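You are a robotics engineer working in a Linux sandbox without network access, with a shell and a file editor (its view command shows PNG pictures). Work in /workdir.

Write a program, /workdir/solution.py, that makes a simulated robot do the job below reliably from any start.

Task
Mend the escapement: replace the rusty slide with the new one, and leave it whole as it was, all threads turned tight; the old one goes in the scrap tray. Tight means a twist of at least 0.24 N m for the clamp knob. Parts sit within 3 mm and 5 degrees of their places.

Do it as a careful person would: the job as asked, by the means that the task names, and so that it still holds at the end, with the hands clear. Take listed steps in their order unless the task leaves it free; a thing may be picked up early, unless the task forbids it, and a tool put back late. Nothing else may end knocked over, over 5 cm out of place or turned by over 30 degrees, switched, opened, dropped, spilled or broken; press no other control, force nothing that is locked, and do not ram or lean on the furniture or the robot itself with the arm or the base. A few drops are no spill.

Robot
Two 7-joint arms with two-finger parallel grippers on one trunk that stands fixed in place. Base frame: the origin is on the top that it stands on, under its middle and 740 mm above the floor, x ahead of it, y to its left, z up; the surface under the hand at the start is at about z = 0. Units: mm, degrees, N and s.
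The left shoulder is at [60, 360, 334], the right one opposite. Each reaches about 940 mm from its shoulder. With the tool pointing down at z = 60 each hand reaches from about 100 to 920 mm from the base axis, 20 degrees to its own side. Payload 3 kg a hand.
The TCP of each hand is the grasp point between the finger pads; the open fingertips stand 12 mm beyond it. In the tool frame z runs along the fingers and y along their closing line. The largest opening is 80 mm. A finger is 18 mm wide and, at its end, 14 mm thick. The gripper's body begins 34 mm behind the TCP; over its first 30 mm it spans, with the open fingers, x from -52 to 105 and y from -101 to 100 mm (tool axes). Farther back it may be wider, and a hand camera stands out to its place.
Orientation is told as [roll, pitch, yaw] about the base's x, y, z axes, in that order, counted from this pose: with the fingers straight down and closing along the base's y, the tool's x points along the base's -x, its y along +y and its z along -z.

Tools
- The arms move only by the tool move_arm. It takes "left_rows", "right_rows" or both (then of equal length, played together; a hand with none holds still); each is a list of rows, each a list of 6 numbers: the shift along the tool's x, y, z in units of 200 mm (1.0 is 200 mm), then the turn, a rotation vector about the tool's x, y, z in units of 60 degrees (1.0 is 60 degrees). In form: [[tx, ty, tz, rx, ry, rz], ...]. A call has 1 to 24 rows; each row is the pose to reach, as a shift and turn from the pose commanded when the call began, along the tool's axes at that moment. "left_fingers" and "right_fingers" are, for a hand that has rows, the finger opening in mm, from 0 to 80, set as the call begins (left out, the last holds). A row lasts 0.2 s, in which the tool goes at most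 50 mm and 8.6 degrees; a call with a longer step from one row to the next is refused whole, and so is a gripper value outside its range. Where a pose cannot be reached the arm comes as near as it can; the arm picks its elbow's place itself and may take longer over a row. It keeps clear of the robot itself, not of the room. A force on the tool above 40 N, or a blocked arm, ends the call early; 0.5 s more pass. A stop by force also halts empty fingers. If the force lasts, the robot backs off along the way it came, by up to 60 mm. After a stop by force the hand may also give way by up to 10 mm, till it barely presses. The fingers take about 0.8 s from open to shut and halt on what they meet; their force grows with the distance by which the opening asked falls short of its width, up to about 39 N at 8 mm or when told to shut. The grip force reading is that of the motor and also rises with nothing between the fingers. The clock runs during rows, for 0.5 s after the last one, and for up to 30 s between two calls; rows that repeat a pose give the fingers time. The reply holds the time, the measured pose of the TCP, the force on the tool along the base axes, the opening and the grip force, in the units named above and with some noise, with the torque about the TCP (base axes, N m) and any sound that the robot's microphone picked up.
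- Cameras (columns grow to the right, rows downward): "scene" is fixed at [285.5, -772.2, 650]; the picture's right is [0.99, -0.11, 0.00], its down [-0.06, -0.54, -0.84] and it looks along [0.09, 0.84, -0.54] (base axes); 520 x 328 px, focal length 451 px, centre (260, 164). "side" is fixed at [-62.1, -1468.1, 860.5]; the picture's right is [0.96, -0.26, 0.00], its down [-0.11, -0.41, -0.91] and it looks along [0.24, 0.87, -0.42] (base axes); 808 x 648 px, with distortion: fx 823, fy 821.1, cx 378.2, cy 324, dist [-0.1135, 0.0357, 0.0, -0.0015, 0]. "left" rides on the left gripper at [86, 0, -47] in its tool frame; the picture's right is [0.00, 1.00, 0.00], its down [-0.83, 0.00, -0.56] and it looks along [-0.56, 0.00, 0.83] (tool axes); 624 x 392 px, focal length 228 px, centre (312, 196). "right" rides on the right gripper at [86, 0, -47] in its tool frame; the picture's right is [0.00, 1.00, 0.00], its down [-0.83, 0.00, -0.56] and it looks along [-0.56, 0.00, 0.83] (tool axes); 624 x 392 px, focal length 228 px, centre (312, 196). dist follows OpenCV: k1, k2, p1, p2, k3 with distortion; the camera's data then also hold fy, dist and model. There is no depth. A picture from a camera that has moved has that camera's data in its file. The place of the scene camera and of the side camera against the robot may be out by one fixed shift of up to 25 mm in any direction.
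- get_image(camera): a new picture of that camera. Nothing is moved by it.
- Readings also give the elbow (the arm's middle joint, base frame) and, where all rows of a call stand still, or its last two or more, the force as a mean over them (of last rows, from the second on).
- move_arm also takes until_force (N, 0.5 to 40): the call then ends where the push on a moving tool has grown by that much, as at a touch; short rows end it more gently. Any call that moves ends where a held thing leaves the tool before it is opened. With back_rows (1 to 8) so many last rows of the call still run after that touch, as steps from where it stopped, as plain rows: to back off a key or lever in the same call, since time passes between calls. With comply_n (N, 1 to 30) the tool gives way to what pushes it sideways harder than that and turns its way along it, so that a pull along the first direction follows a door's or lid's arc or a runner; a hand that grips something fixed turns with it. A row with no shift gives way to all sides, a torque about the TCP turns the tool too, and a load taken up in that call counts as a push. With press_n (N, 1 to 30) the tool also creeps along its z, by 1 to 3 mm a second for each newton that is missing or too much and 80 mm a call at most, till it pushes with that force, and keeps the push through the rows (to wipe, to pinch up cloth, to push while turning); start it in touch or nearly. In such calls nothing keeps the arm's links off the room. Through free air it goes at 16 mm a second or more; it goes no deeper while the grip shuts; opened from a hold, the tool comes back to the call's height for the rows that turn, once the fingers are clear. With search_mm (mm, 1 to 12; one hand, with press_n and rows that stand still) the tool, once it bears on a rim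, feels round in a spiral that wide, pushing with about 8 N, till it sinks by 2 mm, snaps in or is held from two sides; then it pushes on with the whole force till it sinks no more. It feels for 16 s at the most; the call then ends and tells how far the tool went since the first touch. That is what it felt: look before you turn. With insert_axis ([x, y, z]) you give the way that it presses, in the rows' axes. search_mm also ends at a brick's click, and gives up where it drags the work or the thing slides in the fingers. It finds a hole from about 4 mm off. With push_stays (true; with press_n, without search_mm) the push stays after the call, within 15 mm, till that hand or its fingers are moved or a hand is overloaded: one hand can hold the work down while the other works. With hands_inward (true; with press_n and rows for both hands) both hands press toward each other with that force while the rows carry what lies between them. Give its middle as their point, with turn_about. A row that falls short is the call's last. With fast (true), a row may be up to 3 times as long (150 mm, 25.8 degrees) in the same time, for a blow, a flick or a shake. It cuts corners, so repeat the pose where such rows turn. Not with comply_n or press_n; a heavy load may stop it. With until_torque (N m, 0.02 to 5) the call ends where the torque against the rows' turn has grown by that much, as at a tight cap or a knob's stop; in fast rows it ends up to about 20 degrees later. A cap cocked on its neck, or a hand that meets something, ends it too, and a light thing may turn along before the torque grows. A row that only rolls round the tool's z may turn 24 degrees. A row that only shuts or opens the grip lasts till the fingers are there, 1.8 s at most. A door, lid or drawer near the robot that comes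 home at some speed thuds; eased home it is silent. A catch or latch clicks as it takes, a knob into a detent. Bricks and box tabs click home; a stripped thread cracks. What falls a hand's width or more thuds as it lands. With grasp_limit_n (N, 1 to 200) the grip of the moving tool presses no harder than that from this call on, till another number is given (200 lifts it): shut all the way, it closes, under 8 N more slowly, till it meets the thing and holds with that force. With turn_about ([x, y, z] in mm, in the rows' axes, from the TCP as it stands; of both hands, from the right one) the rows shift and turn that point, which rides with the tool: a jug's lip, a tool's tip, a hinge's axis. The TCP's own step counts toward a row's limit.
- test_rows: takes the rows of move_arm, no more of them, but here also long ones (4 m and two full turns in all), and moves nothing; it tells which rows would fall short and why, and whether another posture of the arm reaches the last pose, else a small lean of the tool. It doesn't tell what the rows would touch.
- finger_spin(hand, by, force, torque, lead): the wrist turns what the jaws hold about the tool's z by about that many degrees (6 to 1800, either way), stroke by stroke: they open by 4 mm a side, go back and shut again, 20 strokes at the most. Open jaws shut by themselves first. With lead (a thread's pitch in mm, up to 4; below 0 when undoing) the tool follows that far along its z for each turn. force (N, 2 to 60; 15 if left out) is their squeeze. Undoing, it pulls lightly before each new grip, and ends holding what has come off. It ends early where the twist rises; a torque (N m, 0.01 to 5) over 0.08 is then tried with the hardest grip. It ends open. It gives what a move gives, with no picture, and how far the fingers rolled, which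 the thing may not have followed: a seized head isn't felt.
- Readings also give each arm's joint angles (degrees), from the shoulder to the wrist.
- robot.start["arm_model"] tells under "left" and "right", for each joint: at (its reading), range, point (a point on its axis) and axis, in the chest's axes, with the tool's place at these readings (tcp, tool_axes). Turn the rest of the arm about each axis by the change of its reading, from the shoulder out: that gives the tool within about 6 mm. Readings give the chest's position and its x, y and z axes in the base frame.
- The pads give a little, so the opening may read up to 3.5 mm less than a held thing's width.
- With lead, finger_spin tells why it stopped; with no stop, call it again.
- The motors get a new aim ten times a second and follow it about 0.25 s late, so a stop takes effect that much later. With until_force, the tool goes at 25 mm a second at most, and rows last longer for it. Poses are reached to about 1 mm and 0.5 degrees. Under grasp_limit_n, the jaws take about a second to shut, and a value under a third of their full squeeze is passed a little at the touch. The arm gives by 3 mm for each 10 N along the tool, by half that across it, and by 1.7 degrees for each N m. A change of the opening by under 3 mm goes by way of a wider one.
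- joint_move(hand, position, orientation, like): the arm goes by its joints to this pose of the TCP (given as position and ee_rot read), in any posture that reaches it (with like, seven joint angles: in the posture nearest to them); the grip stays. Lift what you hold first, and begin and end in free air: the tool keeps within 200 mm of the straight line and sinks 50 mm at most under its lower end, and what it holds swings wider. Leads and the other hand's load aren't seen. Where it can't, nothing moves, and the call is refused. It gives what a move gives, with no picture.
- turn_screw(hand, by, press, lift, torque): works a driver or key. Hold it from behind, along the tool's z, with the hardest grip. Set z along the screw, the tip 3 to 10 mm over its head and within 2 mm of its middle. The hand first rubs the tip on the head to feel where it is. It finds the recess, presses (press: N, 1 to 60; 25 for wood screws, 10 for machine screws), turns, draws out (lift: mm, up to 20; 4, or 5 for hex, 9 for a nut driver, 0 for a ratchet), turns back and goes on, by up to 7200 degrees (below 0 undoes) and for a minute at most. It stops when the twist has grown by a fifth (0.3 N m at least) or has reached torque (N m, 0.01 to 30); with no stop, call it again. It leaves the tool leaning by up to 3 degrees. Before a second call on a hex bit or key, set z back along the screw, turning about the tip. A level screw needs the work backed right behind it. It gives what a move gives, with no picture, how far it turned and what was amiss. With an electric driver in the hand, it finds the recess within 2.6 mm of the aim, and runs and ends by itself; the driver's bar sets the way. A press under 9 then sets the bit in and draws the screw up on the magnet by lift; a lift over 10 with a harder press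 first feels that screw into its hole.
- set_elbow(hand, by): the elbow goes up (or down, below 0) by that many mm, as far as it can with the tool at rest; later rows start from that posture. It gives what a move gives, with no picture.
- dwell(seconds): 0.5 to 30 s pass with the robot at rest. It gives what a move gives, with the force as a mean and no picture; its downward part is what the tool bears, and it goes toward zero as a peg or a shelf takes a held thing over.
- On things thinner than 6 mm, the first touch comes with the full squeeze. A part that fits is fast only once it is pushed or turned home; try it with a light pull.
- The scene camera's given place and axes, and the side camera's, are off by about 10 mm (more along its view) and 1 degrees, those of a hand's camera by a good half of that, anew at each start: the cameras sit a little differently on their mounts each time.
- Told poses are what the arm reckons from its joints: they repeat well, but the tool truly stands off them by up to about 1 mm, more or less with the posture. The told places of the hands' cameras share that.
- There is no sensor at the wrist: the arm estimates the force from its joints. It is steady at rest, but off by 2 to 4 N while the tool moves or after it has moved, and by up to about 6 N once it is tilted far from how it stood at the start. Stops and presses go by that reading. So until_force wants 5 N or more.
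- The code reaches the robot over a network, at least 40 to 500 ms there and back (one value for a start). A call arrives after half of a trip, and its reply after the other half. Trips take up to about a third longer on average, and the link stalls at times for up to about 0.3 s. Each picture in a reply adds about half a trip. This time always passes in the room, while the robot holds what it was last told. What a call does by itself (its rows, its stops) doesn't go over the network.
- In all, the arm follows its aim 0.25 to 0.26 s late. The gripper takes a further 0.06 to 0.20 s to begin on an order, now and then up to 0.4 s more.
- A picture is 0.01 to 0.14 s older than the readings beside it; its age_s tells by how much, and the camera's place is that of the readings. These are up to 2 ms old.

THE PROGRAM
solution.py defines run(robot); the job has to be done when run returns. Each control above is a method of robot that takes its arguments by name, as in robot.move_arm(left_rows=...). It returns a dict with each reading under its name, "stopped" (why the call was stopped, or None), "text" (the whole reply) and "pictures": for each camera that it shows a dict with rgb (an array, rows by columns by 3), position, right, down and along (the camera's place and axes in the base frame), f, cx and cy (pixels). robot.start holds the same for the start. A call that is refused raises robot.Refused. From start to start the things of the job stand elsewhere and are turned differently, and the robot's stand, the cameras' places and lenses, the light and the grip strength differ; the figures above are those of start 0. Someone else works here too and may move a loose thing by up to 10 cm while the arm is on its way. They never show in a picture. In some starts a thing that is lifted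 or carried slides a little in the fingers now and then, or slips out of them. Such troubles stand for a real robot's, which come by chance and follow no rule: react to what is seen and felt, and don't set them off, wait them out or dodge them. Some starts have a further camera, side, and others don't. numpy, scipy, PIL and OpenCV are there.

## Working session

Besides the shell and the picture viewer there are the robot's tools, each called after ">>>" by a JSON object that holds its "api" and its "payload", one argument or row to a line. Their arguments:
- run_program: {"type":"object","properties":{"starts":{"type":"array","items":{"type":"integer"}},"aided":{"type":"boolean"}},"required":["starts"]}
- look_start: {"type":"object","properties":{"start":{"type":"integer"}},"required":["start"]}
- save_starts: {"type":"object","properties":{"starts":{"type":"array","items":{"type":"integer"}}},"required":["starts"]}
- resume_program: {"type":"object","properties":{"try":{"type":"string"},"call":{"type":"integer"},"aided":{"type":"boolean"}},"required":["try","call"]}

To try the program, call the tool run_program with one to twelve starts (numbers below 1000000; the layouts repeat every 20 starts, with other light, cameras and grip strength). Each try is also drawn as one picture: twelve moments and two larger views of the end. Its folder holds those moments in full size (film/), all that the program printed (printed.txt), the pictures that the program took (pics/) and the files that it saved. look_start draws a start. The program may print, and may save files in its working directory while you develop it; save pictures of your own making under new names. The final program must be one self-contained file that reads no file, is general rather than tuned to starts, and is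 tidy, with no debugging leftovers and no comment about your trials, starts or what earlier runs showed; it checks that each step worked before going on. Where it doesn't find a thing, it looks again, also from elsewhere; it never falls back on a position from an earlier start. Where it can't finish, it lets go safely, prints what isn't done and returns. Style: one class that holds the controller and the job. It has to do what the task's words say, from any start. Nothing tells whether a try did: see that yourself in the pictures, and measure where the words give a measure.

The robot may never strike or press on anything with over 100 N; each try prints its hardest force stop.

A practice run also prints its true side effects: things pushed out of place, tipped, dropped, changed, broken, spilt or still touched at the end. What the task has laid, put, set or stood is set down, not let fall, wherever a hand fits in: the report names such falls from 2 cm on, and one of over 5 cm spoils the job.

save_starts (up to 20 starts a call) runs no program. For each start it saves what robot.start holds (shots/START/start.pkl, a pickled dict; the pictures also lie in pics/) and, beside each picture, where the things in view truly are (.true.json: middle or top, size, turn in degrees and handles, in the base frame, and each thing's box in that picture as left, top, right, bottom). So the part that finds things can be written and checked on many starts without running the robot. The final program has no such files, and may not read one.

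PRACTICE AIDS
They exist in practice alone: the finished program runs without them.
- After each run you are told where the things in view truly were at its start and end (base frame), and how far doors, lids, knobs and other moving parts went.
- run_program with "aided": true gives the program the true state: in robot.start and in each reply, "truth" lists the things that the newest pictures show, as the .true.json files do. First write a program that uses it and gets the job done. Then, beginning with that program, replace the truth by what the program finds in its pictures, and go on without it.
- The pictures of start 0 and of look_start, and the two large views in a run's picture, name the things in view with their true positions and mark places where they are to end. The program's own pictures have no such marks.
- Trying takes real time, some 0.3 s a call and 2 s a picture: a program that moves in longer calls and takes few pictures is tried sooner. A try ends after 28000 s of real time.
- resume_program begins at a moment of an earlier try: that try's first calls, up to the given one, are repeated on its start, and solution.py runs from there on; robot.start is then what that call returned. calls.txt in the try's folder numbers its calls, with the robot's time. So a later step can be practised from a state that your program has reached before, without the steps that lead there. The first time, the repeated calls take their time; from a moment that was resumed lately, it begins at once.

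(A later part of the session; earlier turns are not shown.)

```bash
cd /workdir; sed -n 420,860p dev/job.py
```

```text
    @staticmethod
    def told_pose(picture):
        pose = frame(*picture['position'])
        pose[:3, :3] = Rotation.from_matrix(np.c_[picture['right'], picture['down'], picture['along']]).as_matrix()
        return pose

    def look(self, hand):
        """A new picture from the hand's camera, with a mask and a strength for each colour."""
        picture = self.robot.get_image(camera=hand)['pictures'][hand]
        r, g, b = cv2.split(cv2.GaussianBlur(np.asarray(picture['rgb'], np.float32), (0, 0), 0.7) + 6)
        glare = np.maximum(np.minimum(r, g) - max(200, np.percentile(g, 80) + 25), 0)
        r, b = r / np.median(r / g), b / np.median(b / g)
        u, v = np.log(r / g), np.log(b / g)
        colours = {
            'blue': ((v - u > 0.45) & (v > 0.18), b - r),
            'red': ((u > 0.3) & (v > -0.3 * u - 0.02), r - g),
            'rust': ((u > 0.22) & (u < 0.8) & (v < -0.4 * u) & (u + 0.7 * v > 0), r - 1.3 * g + 0.3 * b),
            'brass': (((v < -0.33) & (u > 0.02) & (u + 0.7 * v < 0)) | (glare > 10),
                      np.maximum((r + g) / 2 - b, 0) + 2 * glare),
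            'yellow': ((v < -1.0) & (u < 0.5), g - b)}
        return SimpleNamespace(hand=hand, told=self.told_pose(picture), focal=picture['f'], grey=g,
                               centre=np.array([picture['cx'], picture['cy']]) - 0.5, colours=colours, blobs={})

    def camera(self, view):
        return view.told @ self.camera_error[view.hand]

    def project(self, view, points):
        camera = self.camera(view)
        local = (points - camera[:3, 3]) @ camera[:3, :3]
        return local[:, :2] / np.maximum(local[:, 2:], 5) * view.focal + view.centre

    def back_project(self, view, pixels, height):
        camera = self.camera(view)
        rays = np.c_[(pixels - view.centre) / view.focal, np.ones(len(pixels))] @ camera[:3, :3].T
        return camera[:3, 3] + rays * ((height - camera[2, 3]) / np.minimum(rays[:, 2], -0.05))[:, None]

    def sample(self, view, image, points):
        return ndimage.map_coordinates(np.float32(image), self.project(view, points).T[::-1], order=1)

    @staticmethod
    def blobs(view, colour):
        """The outer edge of each patch of a colour, to a fraction of a pixel."""
        if colour not in view.blobs:
            mask, strength = view.colours[colour]
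            mask = cv2.morphologyEx(mask.astype(np.uint8), cv2.MORPH_CLOSE, np.ones((3, 3), np.uint8))
            across = np.linspace(-2.5, 2.5, 11)
            view.blobs[colour] = []
            for contour in cv2.findContours(mask, cv2.RETR_EXTERNAL, cv2.CHAIN_APPROX_NONE)[0]:
                if cv2.contourArea(contour) < 25:
                    continue
                edge = ndimage.gaussian_filter1d(contour[:, 0].astype(float), 1.5, axis=0, mode='wrap')
                normal = (np.roll(edge, -1, 0) - np.roll(edge, 1, 0))[:, ::-1] * (-1, 1)
                normal /= norm(normal, axis=1, keepdims=True) + 1e-6
                for _ in range(2):
                    line = edge[:, None] + across[:, None] * normal[:, None]
                    level = ndimage.map_coordinates(strength, [line[..., 1], line[..., 0]], order=1, mode='nearest')
                    fall = level[:, :1] - level[:, -1:]
                    inside = np.clip((level - level[:, -1:]) / np.maximum(fall, 1), 0, 1)
                    edge = edge + normal * np.clip((inside.sum(1, keepdims=True) - 5.5) / 2, -1.2, 1.2)
                clear = (fall[:, 0] > 4) & (edge > 2).all(1) & (edge < np.subtract(mask.shape[::-1], 3)).all(1)
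                if clear.sum() > 10:
                    view.blobs[colour].append(edge[clear])
        return view.blobs[colour]

    def off_outline(self, view, pieces, pose, pixels):
        """How far pixels lie outside the silhouette of a solid; below zero, inside it."""
        distances = []
        for piece in pieces:
            corners = self.project(view, placed(pose, piece))
            corners = corners[cv2.convexHull(corners.astype(np.float32), returnPoints=False)[:, 0]]
            normals = (np.roll(corners, -1, 0) - corners)[:, ::-1] * (1, -1)
            normals /= norm(normals, axis=1, keepdims=True) + 1e-9
            distances.append((pixels @ normals.T - (corners * normals).sum(1)).max(1))
        return np.min(distances, axis=0)

    def support(self, part, view, pose, grain=0.7):
        """The share of the part's outline that the picture bears out."""
        pieces = part.solids[part.colour]
        edges = np.vstack([np.empty((0, 2)), *self.blobs(view, part.colour)])
        hull = cv2.convexHull(self.project(view, placed(pose, np.vstack(pieces))).astype(np.float32))[:, 0]
        length = abs(np.roll(hull, 1, 0) - hull).max(1).sum()
        return (abs(self.off_outline(view, pieces, pose, edges)) < max(1.3, grain)).sum() / length

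    def fit(self, part, views, guess, freedom, reach=25.0, grain=0.7, axes=np.eye(3), calibrate=False):
        """Moves a pose until the part's outline meets the coloured edges within reach (pixels).

        Returns the pose and its support. With calibrate, the camera's place on the hand is fitted too.
        """
        pivot = frame(*placed(guess, (0, 0, part.middle)))
        pivot[:3, :3] = axes
        from_pivot = inv(pivot) @ guess
        marks = []
        for view in views:
            for colour, pieces in part.solids.items():
                edges = np.vstack([np.empty((0, 2)), *self.blobs(view, colour)])
                marks.append((view, pieces, edges[abs(self.off_outline(view, pieces, guess, edges)) < reach]))
        spread = np.r_[freedom, (8, 8, 8, 0.6, 0.6, 0.6) if calibrate else np.zeros(6)]
        free = spread > 0

        def adopt(values):
            change = np.zeros(12)
            change[free] = values * spread[free]
            if calibrate:
                self.camera_error[views[0].hand] = motion(change[6:])
            return pivot @ motion(change[:6]) @ from_pivot

        def misfit(values, scale):
            pose = adopt(values)
            gaps = np.concatenate([self.off_outline(view, pieces, pose, edges) for view, pieces, edges in marks])
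            return np.r_[0.5 * gaps / np.hypot(1, gaps / scale), values]

        values = np.zeros(free.sum())
        for scale in np.geomspace(reach / 2, grain, 4):
            values = least_squares(misfit, values, args=(scale,), xtol=1e-4, ftol=1e-4, max_nfev=25).x
        pose = adopt(values)
        return pose, np.mean([self.support(part, view, pose, grain) for view in views])

    def patches(self, part, views, top):
        """The middles and headings of bodies of the part's colour and about its size that all views show."""
        grid = np.mgrid[0:790:6.0, -900:900:6.0, 3:top:6.0]
        points, inside = grid.reshape(3, -1).T, np.ones(grid[0].size, bool)
        for view in views:
            mask = np.zeros(view.grey.shape, np.uint8)
            for edge in self.blobs(view, part.colour):
                cv2.fillConvexPoly(mask, cv2.convexHull(np.int32(edge + 0.5)), 1)
            inside[inside] = self.sample(view, mask, points[inside]) > 0.4
        labels = ndimage.label(inside.reshape(grid[0].shape))[0].ravel()
        shares = np.bincount(labels) * 6 ** 3 / np.prod(part.size)
        for label in np.argsort(-shares)[1:9]:
            body = points[labels == label]
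            on_leaflet = (norm((self.leaflet - body.mean(0))[:, :2], axis=1) < 6).any()
            if 0.12 < shares[label] < 15 and not on_leaflet and body[:, 0].mean() < self.wall:
                _, sides, yaw = cv2.minAreaRect(np.float32(body[:, :2]))
                yield frame(*body.mean(0), yaw + 90 * (sides[0] < sides[1]))

    def spot(self, part, views, freedom=LYING, grain=2.5):
        """Searches whole pictures for a part; its pose, or None."""
        turns = [(0, 0, 0)] + [(0, 0, 30)] * (part is KNOB)
        if freedom == FREE:
            turns += [(90, 0, 0), (0, 90, 0), (45, 0, 0), (-45, 0, 0), (0, 35, 0), (0, -35, 0)]
            turns += [(-90, 0, 0), (0, -90, 0), (180, 0, 0)] * (part is KNOB)
        best, best_score = None, 0.4 if freedom == FREE else WELL_SEEN
        for patch in self.patches(part, views, part.size[2] if freedom == LYING else 125):
            guess = levelled(patch, 0 if freedom == LYING else patch[2, 3] - part.middle)
            for turn in turns:
                pose, support = self.fit(part, views, guess @ part.turned(turn), freedom, 15, grain)
                pose, likeness = self.oriented(part, views, pose, freedom == FREE)
                if support + likeness > best_score:
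                    best, best_score = pose, support + likeness
        return best

    def markings(self, part, view, pose, play=4):
        """How well a slide's slot, hole and notch show on the face of it that is up; above zero, they do."""
        x, y = np.mgrid[-34:35:2, -10:11:2]
        cut = ((abs(x) < 12) & (abs(y) < 5)) | (np.hypot(x + 28, y) < 4) | ((abs(x - 26) < 3) & (y > 7))
        pattern = cut.ravel() - cut.mean()
        face = np.c_[x.ravel(), y.ravel(), np.full(x.size, 20 * (pose[2, 2] > 0))]
        shifts = play * np.mgrid[-1:1:5j, -1:1:5j, -1:1:3j].reshape(3, -1).T
        points = np.vstack([placed(pose @ frame(dx, dy, 0, yaw), face) for dx, dy, yaw in shifts])
        level = self.sample(view, view.colours[part.colour][1], points).reshape(-1, *x.shape)
        faint = (level / np.maximum(level.max(2, keepdims=True), 1)).reshape(len(shifts), -1)
        return (-faint @ pattern / (norm(pattern) * faint.std(1) * x.size ** 0.5 + 1e-6)).max() - 0.45

    def oriented(self, part, views, pose, overturned=False):
        """Of the poses that share an outline, the one that the part has, and how far its looks speak for it."""
        if part is KNOB:
            collar = placed(pose, np.c_[ring(np.r_[0:360:60], 6), np.full(6, 4)])
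            shown = np.mean([self.sample(view, view.colours['brass'][0], collar) for view in views])
            return pose, (shown - 0.5) * (tilt(pose) > 45)
        turns = [(0, 0, 0), (0, 0, 180)] + [(180, 0, 0), (0, 180, 0)] * overturned
        twins = [pose @ part.turned(turn) for turn in turns]
        if part is NEW_SLIDE and abs(pose[2, 2]) > 0.6:
            scores = [np.mean([self.markings(part, view, twin) for view in views]) for twin in twins]
            return twins[np.argmax(scores)], max(scores)
        last = {**self.places, **self.missing}.get(part, pose)
        return max(twins, key=lambda twin: (part is not NEW_SLIDE and twin[2, 2] > 0,
                                            np.trace(twin[:3, :3].T @ last[:3, :3]))), 0.0

    def textured_points(self, views):
        """Points in space, from three pictures taken side by side."""
        def window(image):
            return cv2.blur(image, (7, 7))

        details = [cv2.Sobel(np.log(view.grey), cv2.CV_32F, 1, 0, scale=1 / 8) for view in views]
        energy = window(details[0] ** 2) + 1e-4
        corners = views[0].centre + np.array(rectangle(200, 120))
        eye = self.camera(views[0])[2, 3]
        heights = eye - 1 / np.linspace(1 / (eye + 15), 1 / (eye - 230), 100)
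        matches = np.ones((len(heights), *energy.shape), np.float32)
        for match, height in zip(matches, heights):
            plane = self.back_project(views[0], corners, height)
            for view, detail in zip(views[1:], details[1:]):
                warp = cv2.getPerspectiveTransform(np.float32(self.project(view, plane)), np.float32(corners))
                other = cv2.warpPerspective(detail, warp, energy.shape[::-1])
                np.minimum(match, 2 * window(details[0] * other) / (energy + window(other ** 2)), out=match)
        level, best = matches.argmax(0), matches.max(0)
        rival = np.zeros_like(best)
        for index, match in enumerate(matches):
            rival = np.maximum(rival, match * (abs(level - index) > 4))
        sure = (best > 0.6) & (rival < best - 0.2)
        return self.back_project(views[0], np.argwhere(sure)[:, ::-1], heights[level[sure]])

    def map_leaflet(self, views):
        """Finds the leaflet as the largest steep plane and notes the room that it takes."""
        points = self.textured_points(views)
        beside = abs(placed(inv(self.seat['right']), points)[:, 1]) > 70
        points = points[(points[:, 2] > 35) & (points[:, 0] < self.wall - 20) & beside]
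        if len(points) < 200:
            return
        design, face = np.c_[points[:, :2], np.ones(len(points))], np.zeros(len(points), bool)
        for trio in np.random.default_rng(0).integers(len(points), size=(300, 3)):
            plane = np.linalg.lstsq(design[trio], points[trio, 2], rcond=None)[0]
            on_plane = abs(design @ plane - points[:, 2]) < 4 * np.hypot(1, norm(plane[:2]))
            if 0.8 < norm(plane[:2]) < 8 and on_plane.sum() > face.sum():
                face = on_plane
        if face.sum() < 200:
            return
        plane = np.linalg.lstsq(design[face], points[face, 2], rcond=None)[0]
        slope = norm(plane[:2])
        foot = frame(yaw=np.degrees(np.arctan2(plane[1], plane[0]))) @ frame(-plane[2] / slope)
        depth, width, height = LEAFLET_SIZE
        along = np.sort(placed(inv(foot), points[face])[:, 1])
        near_end = np.percentile(max(np.split(along, np.flatnonzero(np.diff(along) > 80) + 1), key=len), 0.5) - 8
        tent = roof(-4, depth, near_end, near_end + width, 0)
        tent[:, 2] = np.minimum((tent[:, 0] + 8) * slope, height)
        self.leaflet = placed(foot, tent)

    def find_wall(self, views):
        """Notes how far ahead the long blue rail begins that runs along the wall."""
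        edges = [self.back_project(view, edge, 0) for view in views for edge in self.blobs(view, 'blue')]
        self.wall = min((np.percentile(edge[:, 0], 20) for edge in edges if np.ptp(edge[:, 1]) > 300), default=np.inf)

    def overview(self, hand, x, y):
        """Three pictures from high above, side by side; the middle one first."""
        self.turn_to(hand, frame(x, y))
        views = []
        for shift in (-90, 0, 90):
            self.travel(hand, frame(x, y + shift, 380) @ GAZE, fingers=80)
            views.append(self.look(hand))
        return [views[1], views[0], views[2]]

    def close_views(self, hand, middle):
        """Pictures of a point from three sides, as far as the hand can take them."""
        obstacles, views = self.obstacles(robot=True), []
        for x, y in middle[:2] + ring(np.r_[0:360:120], 65):
            options = []
            for yaw in range(0, 360, 45):
                for height in (135, 200):
                    goal = frame(x, y, middle[2] + height, yaw) @ frame(65) @ GAZE
                    ease = self.comfort(hand, goal, obstacles, 80)
                    if ease > MARGIN:
                        merit = ease - abs(self.wrist_turn(hand, goal)[0]) / 5 - height / 2
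                        options.append(SimpleNamespace(merit=merit, hand=hand, goal=goal, above=0))
            stand = self.best_in_reach(options)
            if stand:
                self.travel(hand, stand.goal, fingers=80)
                views.append(self.look(hand))
        return views

    def locate(self, part):
        """Finds a missing part, however it lies: first from high above, then from close by."""
        freedom, last = LYING if part is TRAY else FREE, self.missing[part][:2, 3]
        for lookout in sorted(LOOKOUTS, key=lambda stand: norm(last - stand[1:]) + 200 * self.at_home(stand[0])):
            views = self.overview(*lookout)
            self.refresh_places(views)
            rough = self.spot(part, views, freedom)
            for hand in sorted(HANDS, key=self.at_home) if rough is not None else ():
                views = self.close_views(hand, placed(rough, (0, 0, part.middle)))
                pose = self.spot(part, views, freedom, grain=0.7) if len(views) > 1 else None
                if pose is None:
                    continue
                flat, support = self.fit(part, views, part.settled(pose), LEVEL, reach=8)
                if support > np.mean([self.support(part, view, pose) for view in views]) - 0.2:
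                    pose = flat
                del self.missing[part]
                if self.in_seat(hand, part, pose):
                    self.fitted.add(part)
                else:
                    self.places[part] = levelled(pose) if stands(pose) else pose
                return
        raise RuntimeError(f'the {part.name} was not found')

    def refresh_places(self, views):
        """Notes where things stand that have been pushed or moved since they were last seen."""
        for part, last in self.places.items():
            pose = self.spot(part, views) if stands(last) else None
            if pose is not None and norm((pose - last)[:2, 3]) > 7:
                self.places[part] = pose

    def in_seat(self, hand, part, pose):
        """Whether this pose is the part's place in the escapement; for the knob, anywhere on the thread."""
        off = inv(raised(self.seat[hand], part.seat + part.middle)) @ pose @ frame(z=part.middle)
        if part is KNOB:
            return norm(off[:2, 3]) < 4 and tilt(pose) < 15 and -4 < off[2, 3] < THREAD_START + 3 - part.seat
        return norm(off[:2, 3]) < 6 and abs(off[2, 3]) < (4.5 if part is COVER else 6) and norm(off[1:3, 0]) < 0.09

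    def look_again(self, hand, part):
        """Notes the place of a loose thing afresh; it has to be near the last one."""
        view, last = self.look(hand), self.places[part]
        pose, support = self.fit(part, [view], last, LYING)
        if stands(last):
            pose, likeness = self.oriented(part, [view], pose)
            support += min(likeness, 0)
            elsewhere = self.spot(part, [view]) if support < WELL_SEEN else None
            if elsewhere is not None:
                pose, support = elsewhere, WELL_SEEN
        elif support < WELL_SEEN:
            pose, support = last, self.support(part, view, last, 4)
        if support < HALF_SEEN:
            self.missing[part] = self.places.pop(part)
            raise RuntimeError(f'the {part.name} is not where it was')
        self.places[part] = pose
        change = step_between(last, pose)
        if norm(change[:3]) > 8 or norm(change[3:]) > (31 if part is KNOB else 8):
            raise RuntimeError(f'the {part.name} has moved')

    def calibrate(self, hand, seat):
        """Finds the camera's true place on the hand, and the seat, from views all round the cover."""
        self.turn_to(hand, seat)
        side = 1 if hand == 'left' else -1
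        views, mounts = [], []
        for height, turn in ((190, 90), (125, 90), (125, -85), (125, 0)):
            self.travel(hand, seat @ frame(z=height, yaw=FITTING_TURN[hand] + side * turn) @ DOWN, fingers=80)
            views.append(self.look(hand))
            mounts.append(inv(self.tcp(hand)) @ views[-1].told)
        self.mount[hand] = np.mean(mounts, axis=0)
        cover, support = self.fit(COVER, views, raised(seat, COVER.seat), LYING, reach=50, calibrate=True)
        if support < WELL_SEEN:
            raise RuntimeError(f'the {hand} camera could not be calibrated on the cover')
        self.seat[hand] = raised(cover, -COVER.seat)
        return views

    def find_seat(self, views):
        """The seat frame, roughly: from the knob, the cover under it and the caps on the cylinder."""
        knob = self.spot(KNOB, views, LEVEL)
        if knob is None:
            return None
        guess = frame(*knob[:2, 3], knob[2, 3] - KNOB.seat + COVER.seat)
        cover, support = max((self.fit(COVER, views, guess @ frame(yaw=yaw), LEVEL, reach=15)
                              for yaw in range(0, 180, 30)), key=lambda fit: fit[1])
        if support < WELL_SEEN:
            return None
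        caps = np.vstack([CYLINDER_CAPS + (x, y, -COVER.seat) for x, y in ring(np.r_[0:360:60], 2)])
        cover = max((cover, cover @ frame(yaw=180)), key=lambda end: sum(
            self.sample(view, view.colours['blue'][1], placed(end, caps)).sum() for view in views))
        return frame(*cover[:2, 3], 0, heading(cover))

    def survey(self):
        """Finds the escapement, the leaflet, the tray and the new slide."""
        for lookout in LOOKOUTS[:4]:
            views = self.overview(*lookout)
            seat = self.find_seat(views)
            if seat is not None:
                break
        else:
            raise RuntimeError('the escapement was not found')
        self.calibrate('right', seat)
        self.find_wall(views)
        self.map_leaflet(views)
        for part in (TRAY, NEW_SLIDE):
            for some in (views, views[:2], views[::2]):
                pose = self.spot(part, some)
                if pose is not None:
                    self.places[part] = pose
                    break
            else:
                self.missing[part] = seat
        self.calibrate('left', self.seat['right'])

    # ---------------------------------------------------------------- holding

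    @staticmethod
    def grip(part, turn=0.0):
        """The hand's pose in the frame of an upright part that it holds."""
        return frame(z=part.grip, yaw=turn) @ DOWN

    def close_on(self, hand, part, hold, width, force=200.0):
        """Shuts the fingers on a part; hold is the pose that it will have in the tool frame."""
        self.set_fingers(hand, 0, force)
        self.held = SimpleNamespace(hand=hand, part=part, pose=hold, width=width, opening=min(width + 14, 80))
        self.feel_hold()

    def holds(self):
        return abs(self.state[self.held.hand + '_opening'] - self.held.width) < 5.5

    def feel_hold(self):
        if not self.holds():
            raise RuntimeError(f'the {self.held.part.name} is not between the fingers')

    def see_hold(self):
        """Measures how the part sits in the fingers; tells whether it could be made out."""
        self.feel_hold()
        held = self.held
        view = self.look(held.hand)
        tool = view.told @ inv(self.mount[held.hand])
        freedom = np.add(HELD, (0, 0, 0, 0, 0, 20 * (held.part is KNOB)))
        best, best_support = None, (WELL_SEEN + HALF_SEEN) / 2
        for shift, sunk, lean in ((0, 0, 0), (0, 8, 0), (10, 0, 0), (-10, 0, 0), (0, 5, 15), (0, 5, -15)):
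            guess = tool @ motion([shift, 0, sunk, 0, lean, 0]) @ held.pose
            pose, support = self.fit(held.part, [view], guess, freedom, axes=tool[:3, :3])
            if support > best_support:
                best, best_support = pose, support
            if best_support > 0.8:
                break
        if best is not None:
            held.pose = inv(tool) @ best
        return best is not None

    def let_go(self):
        held, self.held = self.held, None
        self.set_fingers(held.hand, held.opening)

    def suits(self, hand, part, hold):
        """Whether a part that is held like this can be taken straight to where it belongs."""
        if part is OLD_SLIDE:
            return hand == 'right'
        if part is KNOB:
            return hand == 'left' and tilt(DOWN @ hold) < 15
        error = step_between(self.grip(part, FITTING_TURN[hand]), inv(hold))
        return norm(error[3:]) < 13 and abs(error[0]) < 15

    @staticmethod
    def landing(part, hold):
        """The hand's pose in which a part that is held like this lies over the origin, as upright as can be."""
        across = round(hold[1, 2])
        faces = [hold[:3, 2]]
        if across or part is OLD_SLIDE:
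            faces += [-hold[:3, 2], hold[:3, 1], -hold[:3, 1]]
        x, _, z = min(faces, key=lambda face: face[2])
        lean = np.clip(np.degrees(np.arctan2(x, -z)), *LEAN)
        topple = -20 * across * (part is COVER)
        tool = DOWN @ motion([0, 0, 0, topple, 0, 0]) @ motion([0, 0, 0, 0, lean, 0])
        corners = placed(tool @ hold, part.corners)
        return frame(*-corners.mean(0)[:2], -corners[:, 2].min()) @ tool

    @staticmethod
    def headroom(pose, opening):
        """How much lower the hand could be before it came too near the table."""
        tips = [(x, y, 12) for x, y in rectangle(18, opening + 28)]
        return min(placed(pose, tips)[:, 2].min() - 1.5, placed(pose, HAND_CORNERS)[:, 2].min() - 4)
```

```bash
cd /workdir; sed -n 860,1289p dev/job.py
```

```text
    # ---------------------------------------------------------------- taking and laying down

    def square_grips(self, part):
        """The hand's poses with the pads flat on two sides of a loose part: with its width there, and a merit."""
        place, depth = self.places[part], part.middle - part.grip
        if part is not KNOB:
            sides = [(line, width, part.middle) for line, width in zip(place[:3, :3].T, part.size) if width < 80]
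        elif place[2, 2] > 0.8:
            sides = [(place[:3, :2] @ line, 36, part.middle) for line in ring(np.r_[90:270:60], 1)]
        elif place[2, 2] < -0.8:    # upside down, it is taken by its collar
            sides = [(place[:3, :2] @ line, 18, -2) for line in ring(np.r_[0:180:30], 1)]
        else:
            sides = [(np.cross(place[:3, 2], (0, 0, 1)) / norm(place[:2, 2]), 36, part.middle), (place[:3, 2], 30, 15)]
        for (line, width, middle), sense, shift in product(sides, (1, -1), (0, 20, -20)):
            x, y, z = sense * line
            if abs(z) > 0.6 or (shift and (part is KNOB or width == part.size[0])):
                continue
            start = frame(*placed(place, (shift, 0, middle)), np.degrees(np.arctan2(-x, y)))
            start = start @ motion([0, 0, 0, np.degrees(np.arcsin(z)), 0, 0]) @ DOWN
            x, _, z = start[:3, :3].T @ place[:3, 2]
            for lean in {round(np.clip(np.degrees(np.arctan2(-x, -z)), *LEAN)), -26, -20, 0, 20, 40, 50}:
                pose = start @ motion([0, 0, 0, 0, lean, 0]) @ frame(z=depth)
                if placed(inv(pose) @ place, part.corners)[:, 2].min() > -28:
                    yield pose, width, -abs(lean) / 4 - abs(shift) / 3 - width / 4

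    def choose_grip(self, part):
        """The best way to take a loose part. If need be, the fingers come a little askew and square it as they shut."""
        place, obstacles, options = self.places[part], self.obstacles(part, robot=True), []
        for (pose, width, merit), (roll, skew) in product(self.square_grips(part), ASKEW):
            opening = width + 14 + abs(skew) / 2
            goal = pose @ motion([0, 0, 0, roll, 0, skew])
            lift = max(-self.headroom(goal, opening), 0)
            goal, hold = raised(goal, lift), inv(raised(pose, lift)) @ place
            if lift > 5 or (opening > 80 and (roll or skew)):
                continue
            merit -= abs(roll) / 2 + abs(skew) / 3 + 2 * lift
            if part is not OLD_SLIDE:
                laid = self.landing(part, hold) @ hold
                merit -= 3 * tilt(laid) + tilt(part.settled(laid))
            for hand in HANDS:
                ease = self.comfort(hand, goal, obstacles, min(opening, 80))
                if ease >= 0:
                    bonus = (min(ease, 10) + ease / 3 + 40 * self.suits(hand, part, hold) - 3 * self.at_home(hand)
                             - abs(self.wrist_turn(hand, goal)[0]) / 60)
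                    options.append(SimpleNamespace(merit=merit + bonus, hand=hand, goal=goal, above=LOOK_HEIGHT,
                                                   hold=hold, width=width, opening=min(opening, 80)))
        return self.best_in_reach(options)

    def drag_out(self, part):
        """Slides a part that is hemmed in toward the open, with the shut fingertips resting on it."""
        place = self.missing[part] = self.places.pop(part)
        obstacles, corners = self.obstacles(robot=True), placed(place, part.corners)
        middle = placed(place, (0, 0, part.middle))[:2]
        kerbs = obstacles[obstacles[:, 2] > corners[:, 2].min() + 3]
        tall = obstacles[obstacles[:, 2] > 25]
        half = np.divide(part.size, 2)

        def room(shift):
            for share in np.linspace(15 / norm(shift), 1, 10):
                at = frame(*share * shift) @ place @ frame(z=half[2])
                if (abs(placed(inv(at), np.c_[kerbs[:, :2], np.full(len(kerbs), at[2, 3])])) < half).all(1).any():
                    return 0
            return min(norm(tall[:, :2] - middle - shift, axis=1).min(), 110) - norm(shift) / 10

        shifts = np.vstack([ring(np.r_[0:360:15], length) for length in (25, 60, 120, 180)])
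        shifts = [(gain, shift) for shift in shifts if (gain := room(shift)) > 0]
        options = []
        for hand, yaw, lean in product(HANDS, range(0, 360, 30), (0, 25, 50)):
            goal = frame(*middle, corners[:, 2].max(), yaw) @ DOWN @ motion([0, 0, 0, 0, lean, 0]) @ frame(6, 0, -12)
            if self.comfort(hand, goal, obstacles, 0) >= 0:
                for gain, shift in shifts:
                    ease = min(self.comfort(hand, frame(*shift * i / 3) @ goal, obstacles, 0) for i in (1, 2, 3))
                    if ease >= 0:
                        options.append(SimpleNamespace(merit=gain + min(ease, 10) - lean / 10, hand=hand, goal=goal,
                                                       above=LOOK_HEIGHT, shift=shift))
        drag = self.best_in_reach(options)
        if drag is None:
            raise RuntimeError(f'no hand can get at the {part.name}')
        self.travel(drag.hand, raised(drag.goal, LOOK_HEIGHT), fingers=0)
        self.descend(drag.hand, raised(drag.goal, 15))
        if self.feel(drag.hand, drag.goal, beyond=6, force=6):
            pressed = raised(self.aim[drag.hand], -2)
            self.move(drag.hand, pressed, frame(*drag.shift) @ pressed, stride=8.0, until_force=25)
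        self.rise(drag.hand, 150)

    def pick_up(self, part):
        """Takes a loose part, looking at it twice on the way down."""
        grip = self.choose_grip(part)
        if grip is None:
            self.drag_out(part)
            raise RuntimeError(f'the {part.name} was hemmed in')
        hand, on_part = grip.hand, inv(self.places[part]) @ grip.goal
        self.travel(hand, raised(grip.goal, LOOK_HEIGHT), fingers=grip.opening)
        self.look_again(hand, part)
        self.descend(hand, raised(self.places[part] @ on_part, 28))
        self.look_again(hand, part)
        self.go(hand, raised(self.places[part] @ on_part, 26))
        self.descend(hand, self.places[part] @ on_part)
        del self.places[part]
        self.close_on(hand, part, grip.hold, grip.width)
        self.draw_clear()

    def lift_off(self, part):
        """Takes a part out of the escapement with the right hand, as deep in the fingers as there is room for."""
        grip = frame(z=max(OVER_RAILS - part.seat, 7.5), yaw=FITTING_TURN['right']) @ DOWN
        goal = raised(self.seat['right'], part.seat) @ grip
        self.turn_to('right', goal)
        self.travel('right', raised(goal, 110 - goal[2, 3]), fingers=part.size[1] + 14)
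        self.go('right', raised(goal, 26), stride=20.0)
        self.descend('right', goal)
        if part is COVER:
            cover, support = self.fit(COVER, [self.look('right')], raised(self.seat['right'], COVER.seat), LYING)
            if support > WELL_SEEN:
                self.seat['right'] = raised(cover, -COVER.seat)
        self.fitted.remove(part)
        self.close_on('right', part, inv(grip), part.size[1])
        self.draw_clear()

    def draw_clear(self):
        """Lifts the held part gently straight up, off whatever is round it; one that is caught is let go."""
        hand, part = self.held.hand, self.held.part
        height = max(self.free_height(hand, self.aim[hand], self.obstacles()) - self.aim[hand][2, 3], 15)
        stopped = self.move(hand, raised(self.aim[hand], height), stride=5.0, until_force=20)
        self.feel_hold()
        if stopped:
            self.write_off()
            raise RuntimeError(f'the {part.name} is caught')

    def write_off(self):
        """Opens the hand, and notes that its part has to be looked for."""
        self.fitted.discard(self.held.part)
        self.missing[self.held.part] = self.tcp(self.held.hand) @ self.held.pose
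        self.let_go()

    def landings(self, spots, obstacles):
        """Those of these level frames at which the hand has room to lay its part down."""
        held = self.held
        landing = self.landing(held.part, held.pose)
        for spot in spots:
            goal = spot @ landing
            ease = self.comfort(held.hand, goal, obstacles, held.opening, loaded=True)
            if ease >= 0:
                merit = 8 * ease - abs(self.wrist_turn(held.hand, goal)[0]) / 2
                yield SimpleNamespace(merit=merit, hand=held.hand, goal=goal, above=45, spot=spot)

    def carry_over(self, options):
        """Brings the held part over the best of these landings; returns its frame."""
        landing = self.best_in_reach(options)
        if landing is None:
            raise RuntimeError(f'there is no place in reach for the {self.held.part.name}')
        self.travel(landing.hand, raised(landing.goal, landing.above))
        return landing.spot

    def put_down(self, spot):
        """Sets the held part down by touch and looks how it lies; one that has had to tip over is missing."""
        held = self.held
        self.see_hold()
        goal = spot @ self.landing(held.part, held.pose)
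        spare = min(self.headroom(goal, held.opening) - spot[2, 3], 10)
        self.go(held.hand, raised(goal, max(22, 10 - spare)), stride=25.0)
        if not self.feel(held.hand, raised(goal, max(-spare, 0)), max(spare, 0), force=7) and spare == 10:
            raise RuntimeError(f'nothing was felt under the {held.part.name}')
        self.feel_hold()
        self.write_off()
        self.rise(held.hand, goal[2, 3] + LOOK_HEIGHT)
        if tilt(goal @ held.pose) < 12:
            self.places[held.part] = levelled(self.missing.pop(held.part), spot[2, 3])
            self.look_again(held.hand, held.part)

    def set_aside(self):
        """Lays the held part on a free spot from which a hand can take it on."""
        hand, part, hold = self.held.hand, self.held.part, self.held.pose
        obstacles = self.obstacles(robot=True)
        takers = {KNOB: [('left', turn) for turn in (0, 120, 240)], OLD_SLIDE: [('right', 0), ('right', 180)]}
        spots = [frame(x, y, 0, heading(self.seat[hand]) + yaw)
                 for x, y in np.mgrid[240:610:30, -420:70:30].reshape(2, -1).T for yaw in range(0, 360, 45)
                 if self.polar('right', frame(x, y))[0] > 250 and norm(obstacles[:, :2] - (x, y), axis=1).min() > 70]
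        options = []
        for option in self.landings(spots, obstacles):
            place = levelled(option.goal @ hold)
            ease = max(self.comfort(taker, place @ self.grip(part, turn), obstacles, 60)
                       for taker, turn in takers.get(part, FITTING_TURN.items()))
            option.merit += 8 * ease - norm((option.goal - self.aim[hand])[:2, 3]) - norm((place - self.seat[hand])[:2, 3])
            options.append(option)
        self.put_down(self.carry_over(options))

    # ---------------------------------------------------------------- fitting

    def insert(self, seat):
        """Lowers the held part over the stud until its underside is at this height, or the fingers are at the rails."""
        hand, part = self.held.hand, self.held.part
        self.travel(hand, raised(self.seat[hand], STUD_TOP + 20) @ self.grip(part, FITTING_TURN[hand]))
        for _ in range(3):
            if not (self.see_hold() and self.suits(hand, part, self.held.pose)):
                raise RuntimeError(f'the {part.name} does not sit well in the fingers')
            hold = self.held.pose
            if part is KNOB:
                hold = hold @ frame(yaw=-heading(DOWN @ hold))
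            goal = self.seat[hand] @ inv(hold)
            for gap in (9, 4):
                self.go(hand, raised(goal, STUD_TOP + gap), stride=10.0)
            depth = max(seat, OVER_RAILS - goal[2, 3])
            self.feel(hand, raised(goal, depth), beyond=min(goal[2, 3] + depth - OVER_RAILS, 6), stride=2.3)
            for searches_left in (3, 2, 1, 0):
                self.feel_hold()
                if (self.tcp(hand) @ hold)[2, 3] < depth + 2.5:
                    return
                if searches_left:
                    self.play(hand, [self.aim[hand]] * 2, press_n=10, search_mm=4)
                    self.aim[hand] = self.tcp(hand)
            self.draw_clear()
        raise RuntimeError(f'the {part.name} does not go in')

    def check_seated(self, hand, part):
        view, seat = self.look(hand), raised(self.seat[hand], part.seat)
        if part is NEW_SLIDE:
            seated = self.markings(part, view, seat, 2) > 0
        else:
            pose, support = self.fit(part, [view], seat, (5, 5, 5, 2, 2, 20))
            error = step_between(seat, pose)
            seated = support > HALF_SEEN and norm(error[:3]) < 2.8 and norm(error[3:5 if part is KNOB else 6]) < 4
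        if not seated:
            self.fitted.remove(part)
            self.missing[part] = seat
            raise RuntimeError(f'the {part.name} is not seen in its place')

    # ---------------------------------------------------------------- the knob

    def over_stud(self, height, turn):
        """The left hand's pose on a knob that stands at this height."""
        return raised(self.seat['left'], height) @ self.grip(KNOB, turn)

    def roll(self, turn, lead=0.0, swing=23.0, **options):
        """Turns the left hand about the stud to this yaw, rising by the lead for each full turn."""
        here = inv(self.over_stud(0, 0) @ DOWN) @ self.aim['left']
        angle = turn - heading(here)
        shares = np.linspace(0, angle, int(abs(angle) / swing) + 2)[1:]
        return self.play('left', [self.over_stud(here[2, 3] + lead * share / 360, heading(here) + share)
                                  for share in shares], **options)

    def see_knob(self):
        """The height and the yaw of the knob on the stud."""
        view, seat = self.look('left'), self.seat['left']
        fits = [self.fit(KNOB, [view], seat @ frame(z=THREAD_START - 3, yaw=yaw), (1, 1, 10, 0, 0, 30))
                for yaw in (-20, 0, 20)]
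        pose, support = max(fits, key=lambda fit: fit[1])
        if support < HALF_SEEN or pose[2, 3] > THREAD_START + 4:
            self.fitted.remove(KNOB)
            self.missing[KNOB] = pose
            raise RuntimeError('the clamp knob is not seen on its thread')
        return pose[2, 3], heading(inv(seat) @ pose)

    def come_to_knob(self):
        self.turn_to('left', self.seat['left'])
        self.travel('left', self.over_stud(103, 0), fingers=KNOB.size[1] + 14)
        self.descend('left', self.over_stud(self.see_knob()[0], 0))

    def grip_knob(self, turn, force=200.0):
        """Turns the open hand to about this yaw and shuts it on two flats; returns the knob's height and the yaw."""
        self.roll(turn)
        height, lobes = self.see_knob()
        turn += (lobes - turn + 30) % 60 - 30
        self.go('left', self.over_stud(height, turn), swing=15.0, stride=15.0)
        self.close_on('left', KNOB, inv(self.grip(KNOB)), KNOB.size[1], force)
        return height, turn

    def knob_is_free(self):
        """Tries the held knob with a light pull."""
        start, height = self.aim['left'], self.tcp('left')[2, 3]
        self.move('left', raised(start, 4.5))
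        if self.tcp('left')[2, 3] > height + 3:
            return True
        self.move('left', start)
        return False

    def unscrew_knob(self):
        self.come_to_knob()
        turn = STROKE[0]
        for _ in range(24):
            height, turn = self.grip_knob(turn)
            self.roll(turn + 180, THREAD_PITCH)
            if height > THREAD_START - 3 and self.knob_is_free():
                self.fitted.remove(KNOB)
                self.draw_clear()
                return
            self.let_go()
            turn = STROKE[0] + (turn - STROKE[0] + 30) % 60 - 30
        raise RuntimeError('the clamp knob does not come off')

    def tighten_knob(self):
        """Runs the knob down with a light grip, then turns it slowly until the twist is felt twice running."""
        self.come_to_knob()
        turn, stops = STROKE[1], 0
        for _ in range(30):
            height, turn = self.grip_knob(turn, force=200.0 if stops else 20.0)
            if stops:
                stopped = self.roll(turn - 70, THREAD_PITCH, swing=3.0, until_torque=TIGHT)
            else:
                stopped = self.roll(turn - 180, THREAD_PITCH + 2 * (height > THREAD_START - 1), until_torque=0.2)
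            self.let_go()
            stops = stops + 1 if stopped else 0
            if stops == 3:
                return
            turn = STROKE[1] + (turn - STROKE[1] + 30) % 60 - 30
        raise RuntimeError('the clamp knob does not come tight')

    # ---------------------------------------------------------------- the job

    def in_tray(self):
        """Whether the rusty slide lies in the scrap tray."""
        if OLD_SLIDE not in self.places or TRAY not in self.places:
            return False
        corners = placed(inv(self.places[TRAY]) @ self.places[OLD_SLIDE], OLD_SLIDE.corners)
        return (abs(corners).max(0) < (75, 55, 35)).all()

    def scrap_old_slide(self):
        """Lays the rusty slide in the tray. If it has fallen in, it stays as it lies only where no hand can take it."""
        self.scrapped = self.in_tray()
        if OLD_SLIDE in self.fitted:
            self.lift_off(OLD_SLIDE)
        else:
            self.pick_up(OLD_SLIDE)
        self.scrapped = False
        if not self.suits(self.held.hand, OLD_SLIDE, self.held.pose):
            return
        spots = [frame(x, y, TRAY_FLOOR, yaw) for x, y, yaw in np.mgrid[-20:21:10, -6:7:6, 0:360:30].reshape(3, -1).T]
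        tray = self.places[TRAY]
        spot = inv(tray) @ self.carry_over(self.landings([tray @ spot for spot in spots], self.obstacles(robot=True)))
        self.look_again('right', TRAY)
        self.scrapped = True
        self.put_down(self.places[TRAY] @ spot)

    def fit_in(self, part):
        self.pick_up(part)
        hand = self.held.hand
        if not self.suits(hand, part, self.held.pose):
            return
        self.insert(THREAD_START if part is KNOB else part.seat)
        self.let_go()
        self.fitted.add(part)
        self.rise(hand, 130)
        if part is not KNOB:
            self.check_seated(hand, part)

    def finish(self):
        self.tighten_knob()
        self.rise('left', 130)
        for part in (COVER, KNOB):
            self.check_seated('left', part)
        self.tight = True

    def to_do(self):
        """What is left of the job, in its order."""
        scrapped, stack = self.scrapped and self.in_tray(), [NEW_SLIDE, COVER, KNOB]
        while scrapped and stack and stack[0] in self.fitted:
            del stack[0]
        return ([('take off', part) for part in stack[::-1] if part in self.fitted]
                + [('scrap', OLD_SLIDE)] * (not scrapped)
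                + [('fit', part) for part in stack]
                + [('tighten', KNOB)] * (not self.tight))

    def advance(self):
        """Does the next thing that the state of the job calls for."""
        self.choice = self.stalled = None
        action, part = self.to_do()[0]
        astray = [other for other, place in self.places.items() if other not in (part, OLD_SLIDE) and not stands(place)]
        if len(self.seat) < 2:
            self.survey()
        elif self.held:
            self.set_aside()
        elif self.missing:
            self.locate(next(iter(self.missing)))
        elif astray:
            self.pick_up(astray[0])
        elif action == 'take off' and part is KNOB:
            self.unscrew_knob()
        elif action == 'take off':
            self.lift_off(part)
        elif action == 'scrap':
            self.scrap_old_slide()
        elif action == 'fit':
            self.fit_in(part)
        else:
            self.finish()

    def recover(self):
        """Gets the hands clear after a step that went wrong; a part that is still held stays in the hand."""
        self.failed += [self.choice] * bool(self.choice)
        if self.held and (self.held.part in self.fitted or not self.holds()):
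            self.write_off()
        if self.held:
            self.draw_clear()
        else:
            for hand in HANDS:
                self.rise(hand, 150)
            if self.stalled:
                hand, middle = self.stalled, self.seat.get('right', frame(350))
                self.move(hand, *self.route(hand, frame(*(middle - self.aim[hand])[:2, 3]) @ self.aim[hand]))
                self.swing(hand, middle)

    def withdraw(self):
        """Lowers what is held until it rests, lets go of it and takes the hands away."""
        if self.held:
            self.feel(self.held.hand, raised(self.aim[self.held.hand], 14 - self.aim[self.held.hand][2, 3]))
            self.write_off()
        for hand in HANDS:
            self.rise(hand, 300)

    def attempt(self, step):
        try:
            step()
            return True
        except (RuntimeError, self.robot.Refused) as trouble:
            print(trouble)
            return False

    def run(self):
        setbacks = 0
        for _ in range(MOST_STEPS):
            if self.to_do() and setbacks < MOST_SETBACKS and not self.attempt(self.advance):
                setbacks += 1
                self.attempt(self.recover)
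        self.attempt(self.withdraw)
        left = [f'{action} the {part.name}' for action, part in self.to_do()]
        print('Not done: ' + ', '.join(left) + '.' if left else 'The escapement is mended.')


def run(robot):
    EscapementRepair(robot).run()
```

```bash
cd /workdir; cat dev/wrap.py; cat dev/S; cat dev/L; cat dev/ed.py
```

```text
# ======== dev wrapper (not part of the final program)
import pickle as _pk, time as _tm, traceback as _tb
_DROP = None
import warnings; warnings.simplefilter("ignore")
_LOG = open('log.txt', 'w')
def _fmt(a):
    if isinstance(a, Part): return a.name
    if isinstance(a, np.ndarray) and a.shape == (4, 4):
        R = a[:3, :3] if a[2, 2] > 0 else a[:3, :3] @ DOWN[:3, :3]
        return '<%.1f %.1f %.1f|%.1f %.1f %.1f%s>' % (*a[:3, 3], *Rotation.from_matrix(R).as_euler('xyz', degrees=True), '' if a[2, 2] > 0 else ' v')
    if isinstance(a, SimpleNamespace): return 'view%s' % a.n if hasattr(a, 'n') else '{' + ' '.join(k + '=' + _fmt(DOWN @ x if k == 'hold' else x) for k, x in vars(a).items() if k not in ('above', 'spot')) + '}'
    if isinstance(a, (list, tuple)): return '[' + ','.join(_fmt(x) for x in a[:5]) + (']' if len(a) <= 5 else '..]')
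    if isinstance(a, (float, np.floating)): return '%.2f' % a
    if isinstance(a, np.ndarray): return str(np.round(a, 1).tolist()) if a.size < 8 else 'arr%s' % (a.shape,)
    return str(a)[:70]
class _Proxy:
    def __init__(s, r): s._r = r; s.start = r.start; s.Refused = r.Refused; s.n = 0; s.t = 0; s.depth = 0; s.truth = None; s.npic = 0; s.drops = 0; s.rng = np.random.default_rng(int(abs(sum(r.start['left_position'])) * 10) + int(_tm.time()))
    def log(s, *a): print('%5.0f' % s.t, ' ' * s.depth + ' '.join(str(x) for x in a), file=_LOG, flush=True)
    def __getattr__(s, name):
        def f(**kw):
            J = getattr(s, 'J', None); rows = name == 'move_arm' and J and J.held and J.held.part not in J.fitted and kw.get(J.held.hand + '_rows')
            if rows and len(kw) == 1 and len(rows) > 5 and _DROP and s.drops < _DROP[1] and s.rng.random() < _DROP[0] and J.holds():
                h = J.held.hand; k = int(s.rng.integers(2, len(rows) - 1)); s.drops += 1
                P = [motion(np.array(r) * (200, 200, 200, 60, 60, 60)) for r in rows]
                s._r.move_arm(**{h + '_rows': rows[:k]})
                rest = [(step_between(P[k - 1], p) / (200, 200, 200, 60, 60, 60)).tolist() for p in [P[k - 1]] * int(s.rng.integers(1, 4)) + P[k:k + 3]]
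                s._r.move_arm(**{h + '_rows': rest, h + '_fingers': min(J.held.width + 8, 80)})
                rep = s._r.move_arm(**{h + '_rows': [[0] * 6], h + '_fingers': 0}); s.n += 3
                rep['stopped'] = 'test rig drop'; s.log('RIG DROP', J.held.part.name, k, len(rows)); s.t = rep['t']
                return rep
            rep = getattr(s._r, name)(**kw); s.n += 1
            s.t = rep.get('t', s.t)
            h = kw.get('hand') or ('left' if 'left_rows' in kw else 'right')
            if name == 'get_image':
                s.npic += 1
                s.last_pic = rep['pictures'][kw['camera']]
                if rep.get('truth'): s.truth = {t['name']: t for t in rep['truth'] if 'centre' in t}; s.log('   truth', [(k[:5], t['centre'], t['yaw'], t['tilt']) for k, t in s.truth.items() if k != 'leaflet'])
            elif name == 'test_rows':
                s.log('#%d test' % s.n, h, rep['text'][:260].replace('\n', ' '))
            else:
                extra = [l for l in rep['text'].split('\n') if not l.startswith(('left', 'right', 'chest', 't:', 'stop', 'head', 'truth'))]
                s.log('#%d' % s.n, h[0].upper(), len(kw.get(h + '_rows', [])), {k: v for k, v in kw.items() if not k.endswith('rows')} or '', rep[h + '_position'], rep[h + '_ee_rot'], 'F', rep[h + '_force'], 'Tz', rep[h + '_ft_torque'][2], 'op', rep[h + '_opening'], rep[h + '_gripper_force'], 'j', [round(j) for j in rep[h + '_joint angles']], ('STOP ' + rep['stopped'][:110]) if rep.get('stopped') else '', extra or '')
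            return rep
        return f
_QUIET = {'tcp', 'rows', 'play', 'move', 'polar', 'wrist_turn', 'obstacles', 'clearance', 'route', 'reaches', 'comfort', 'told_pose', 'camera', 'project', 'back_project', 'sample', 'blobs', 'off_outline', 'support', 'grip', 'opening', 'over_stud', 'feel_hold', 'set_fingers', 'turn_to', 'headroom', 'drawn_in', 'look', 'rise', 'roll', 'oriented', 'go', 'markings', 'resting', 'hidden', 'free_height', 'at_home', 'holds', 'suits', 'landing', 'square_grips', 'landings', 'patches', 'in_tray', 'to_do', 'attempt', 'advance', 'run', 'in_seat', 'descend', 'feel', 'let_go', 'close_on'}
def _wrap(name, fn):
    def g(self, *a, **k):
        px = self.robot
        if name == 'fit':
            t = _tm.process_time(); r = fn(self, *a, **k); px.log('fit', _fmt(a[0]), _fmt(a[1]), _fmt(a[2]), '->', _fmt(r), '%.1fs' % (_tm.process_time() - t)); return r
        px.log('>', name, *[_fmt(x) if name not in ('best_in_reach', 'carry_over') else len(x) if isinstance(x, list) else '' for x in a], k or ''); px.depth += 1
        try: r = fn(self, *a, **k)
        except Exception as e:
            px.depth -= 1
            if not getattr(e, '_seen', 0): print('%.0f' % px.t, end=' '); px.log('!! raised in', name, repr(e)); e._seen = 1
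            raise
        px.depth -= 1
        if name == 'see_hold': px.log('< hold', r, _fmt(DOWN @ self.held.pose))
        elif name == 'locate': px.log('< LOCATED', a[0].name, _fmt(self.places.get(a[0], 'seat')), 'TRUE', (px.truth or {}).get(a[0].name) and [px.truth[a[0].name][q] for q in ('centre', 'yaw', 'tilt')])
        elif name == 'calibrate': px.log('< calib', np.round(step_between(np.eye(4), self.camera_error[a[0]]), 2), _fmt(self.seat[a[0]]))
        elif name == 'find_wall': px.log('< wall', round(self.wall - self.seat['right'][0, 3]))
        elif name == 'map_leaflet': px.log('< leaflet', np.round(self.leaflet[[0, -1]]).tolist() if len(self.leaflet) else None)
        elif r is not None: px.log('<', name, _fmt(r))
        return r
    return g
for _n, _f in list(vars(EscapementRepair).items()):
    if callable(_f) and not isinstance(_f, staticmethod) and not _n.startswith('_') and _n not in _QUIET:
        setattr(EscapementRepair, _n, _wrap(_n, _f))
_look = EscapementRepair.look
def _look2(self, hand):
    v = _look(self, hand); px = self.robot; v.n = px.n
    _pk.dump({'pic': {k: x for k, x in px.last_pic.items() if k != 'rgb'}, 'hand': hand, 'err': self.camera_error[hand], 'mount': self.mount.get(hand), 'tool': self.tcp(hand), 'leaflet': self.leaflet, 'wall': self.wall, 'missing': {p.name: x for p, x in self.missing.items()}, 'scrapped': self.scrapped, 'fitted': [p.name for p in self.fitted], 'errs': self.camera_error, 'mounts': self.mount, 'held2': self.held and {**vars(self.held), 'part': self.held.part.name}, 'seat': self.seat, 'places': {p.name: x for p, x in self.places.items()}, 'truth': px.truth, 'held': self.held and (self.held.part.name, self.held.pose), 'png': cv2.imencode('.png', np.ascontiguousarray(px.last_pic['rgb'][:, :, ::-1]))[1]}, open('v%03d.pkl'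 % v.n, 'wb'))
    return v
EscapementRepair.look = _look2
def _restore(J, d):
    P = {p.name: p for p in (KNOB, COVER, OLD_SLIDE, NEW_SLIDE, TRAY)}
    J.seat = d['seat']; J.places = {P[k]: x for k, x in d['places'].items()}
    J.camera_error.update(d.get('errs', {d['hand']: d['err']})); J.mount.update(d.get('mounts', {d['hand']: d['mount']}))
    if 'leaflet' in d: J.leaflet = d['leaflet']; J.fitted = {P[k] for k in d['fitted']}
    J.wall = d.get('wall', d['seat']['right'][0, 3] + 445); J.missing = {P[k]: x for k, x in d.get('missing', {}).items()}; J.scrapped = d.get('scrapped', False)
    if d.get('held2'): J.held = SimpleNamespace(**{**d['held2'], 'part': P[d['held2']['part']]})
def run(robot):
    px = _Proxy(robot)
    try:
        if '_STATE' in globals():
            px.start = {**_STATE['start'], **robot.start}; px.n = _STATE['n']
            J = px.J = EscapementRepair(px); _restore(J, _STATE); _experiment(J, px)
        else: px.J = EscapementRepair(px); px.J.run()
    except Exception:
        px.log(_tb.format_exc()); print(_tb.format_exc()[-300:])
    print('t', px.t, 'calls', px.n)
#!/bin/bash
# S run start [t0 t1]: story of a run
awk -v a=${3:-0} -v b=${4:-99999} '$1+0>=a && $1+0<=b' /workdir/runs/$1_start$2/log.txt | grep -e LOCATED -e '!!' -e '< choose_grip' -e '< hold' -e 'RIG' -e '< carry_over' -e '> insert' -e '> lift_off' -e '> finish' -e '> unscrew' -e 'search_mm' -e Traceback -e 'STOP.*\(blocked\|above\|left the\)' | sed 's/  */ /g; s/, /,/g; s/\.0,/,/g; s/stopped in row/r/; s/; the commanded pose.*//; s/RuntimeError//; s/ opening=.*//' | cut -c1-${W:-190}
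#!/bin/bash
# L run start from to [t]: compact log between sim times
awk -v a=$3 -v b=$4 '$1+0>=a && $1+0<=b' /workdir/runs/$1_start$2/log.txt | { if [ "$5" = t ]; then cat; else grep -v -e ' truth ' -e ' fit '; fi; } | grep -v -e '> let_go' -e '> close_on' -e '> see_' -e '> feel' -e '< feel' | sed "s/'grasp_limit_n'/gl/; s/'[a-z]*_fingers'/f/; s/stopped in row/r/; s/the commanded pose.*//; s/the force on the tool changed.*/force/; s/  */ /g; s/, /,/g; s/\.0,/,/g" | cut -c1-${W:-200}
"""tiny edit helper"""
P='/workdir/dev/job.py'
s=open(P).read()
def rep(a,b,new):
    global s
    i=s.index(a); j=s.index(b,i); s=s[:i]+new+s[j:]
def sub(a,new,n=1):
    global s
    assert s.count(a)==n,(a,s.count(a)); s=s.replace(a,new)
def save(): open(P,'w').write(s); compile(s,P,'exec')
```

```bash
cd /workdir; dev/mk; tail -3 solution.py
```

```text
    except Exception:
        px.log(_tb.format_exc()); print(_tb.format_exc()[-300:])
    print('t', px.t, 'calls', px.n)
```

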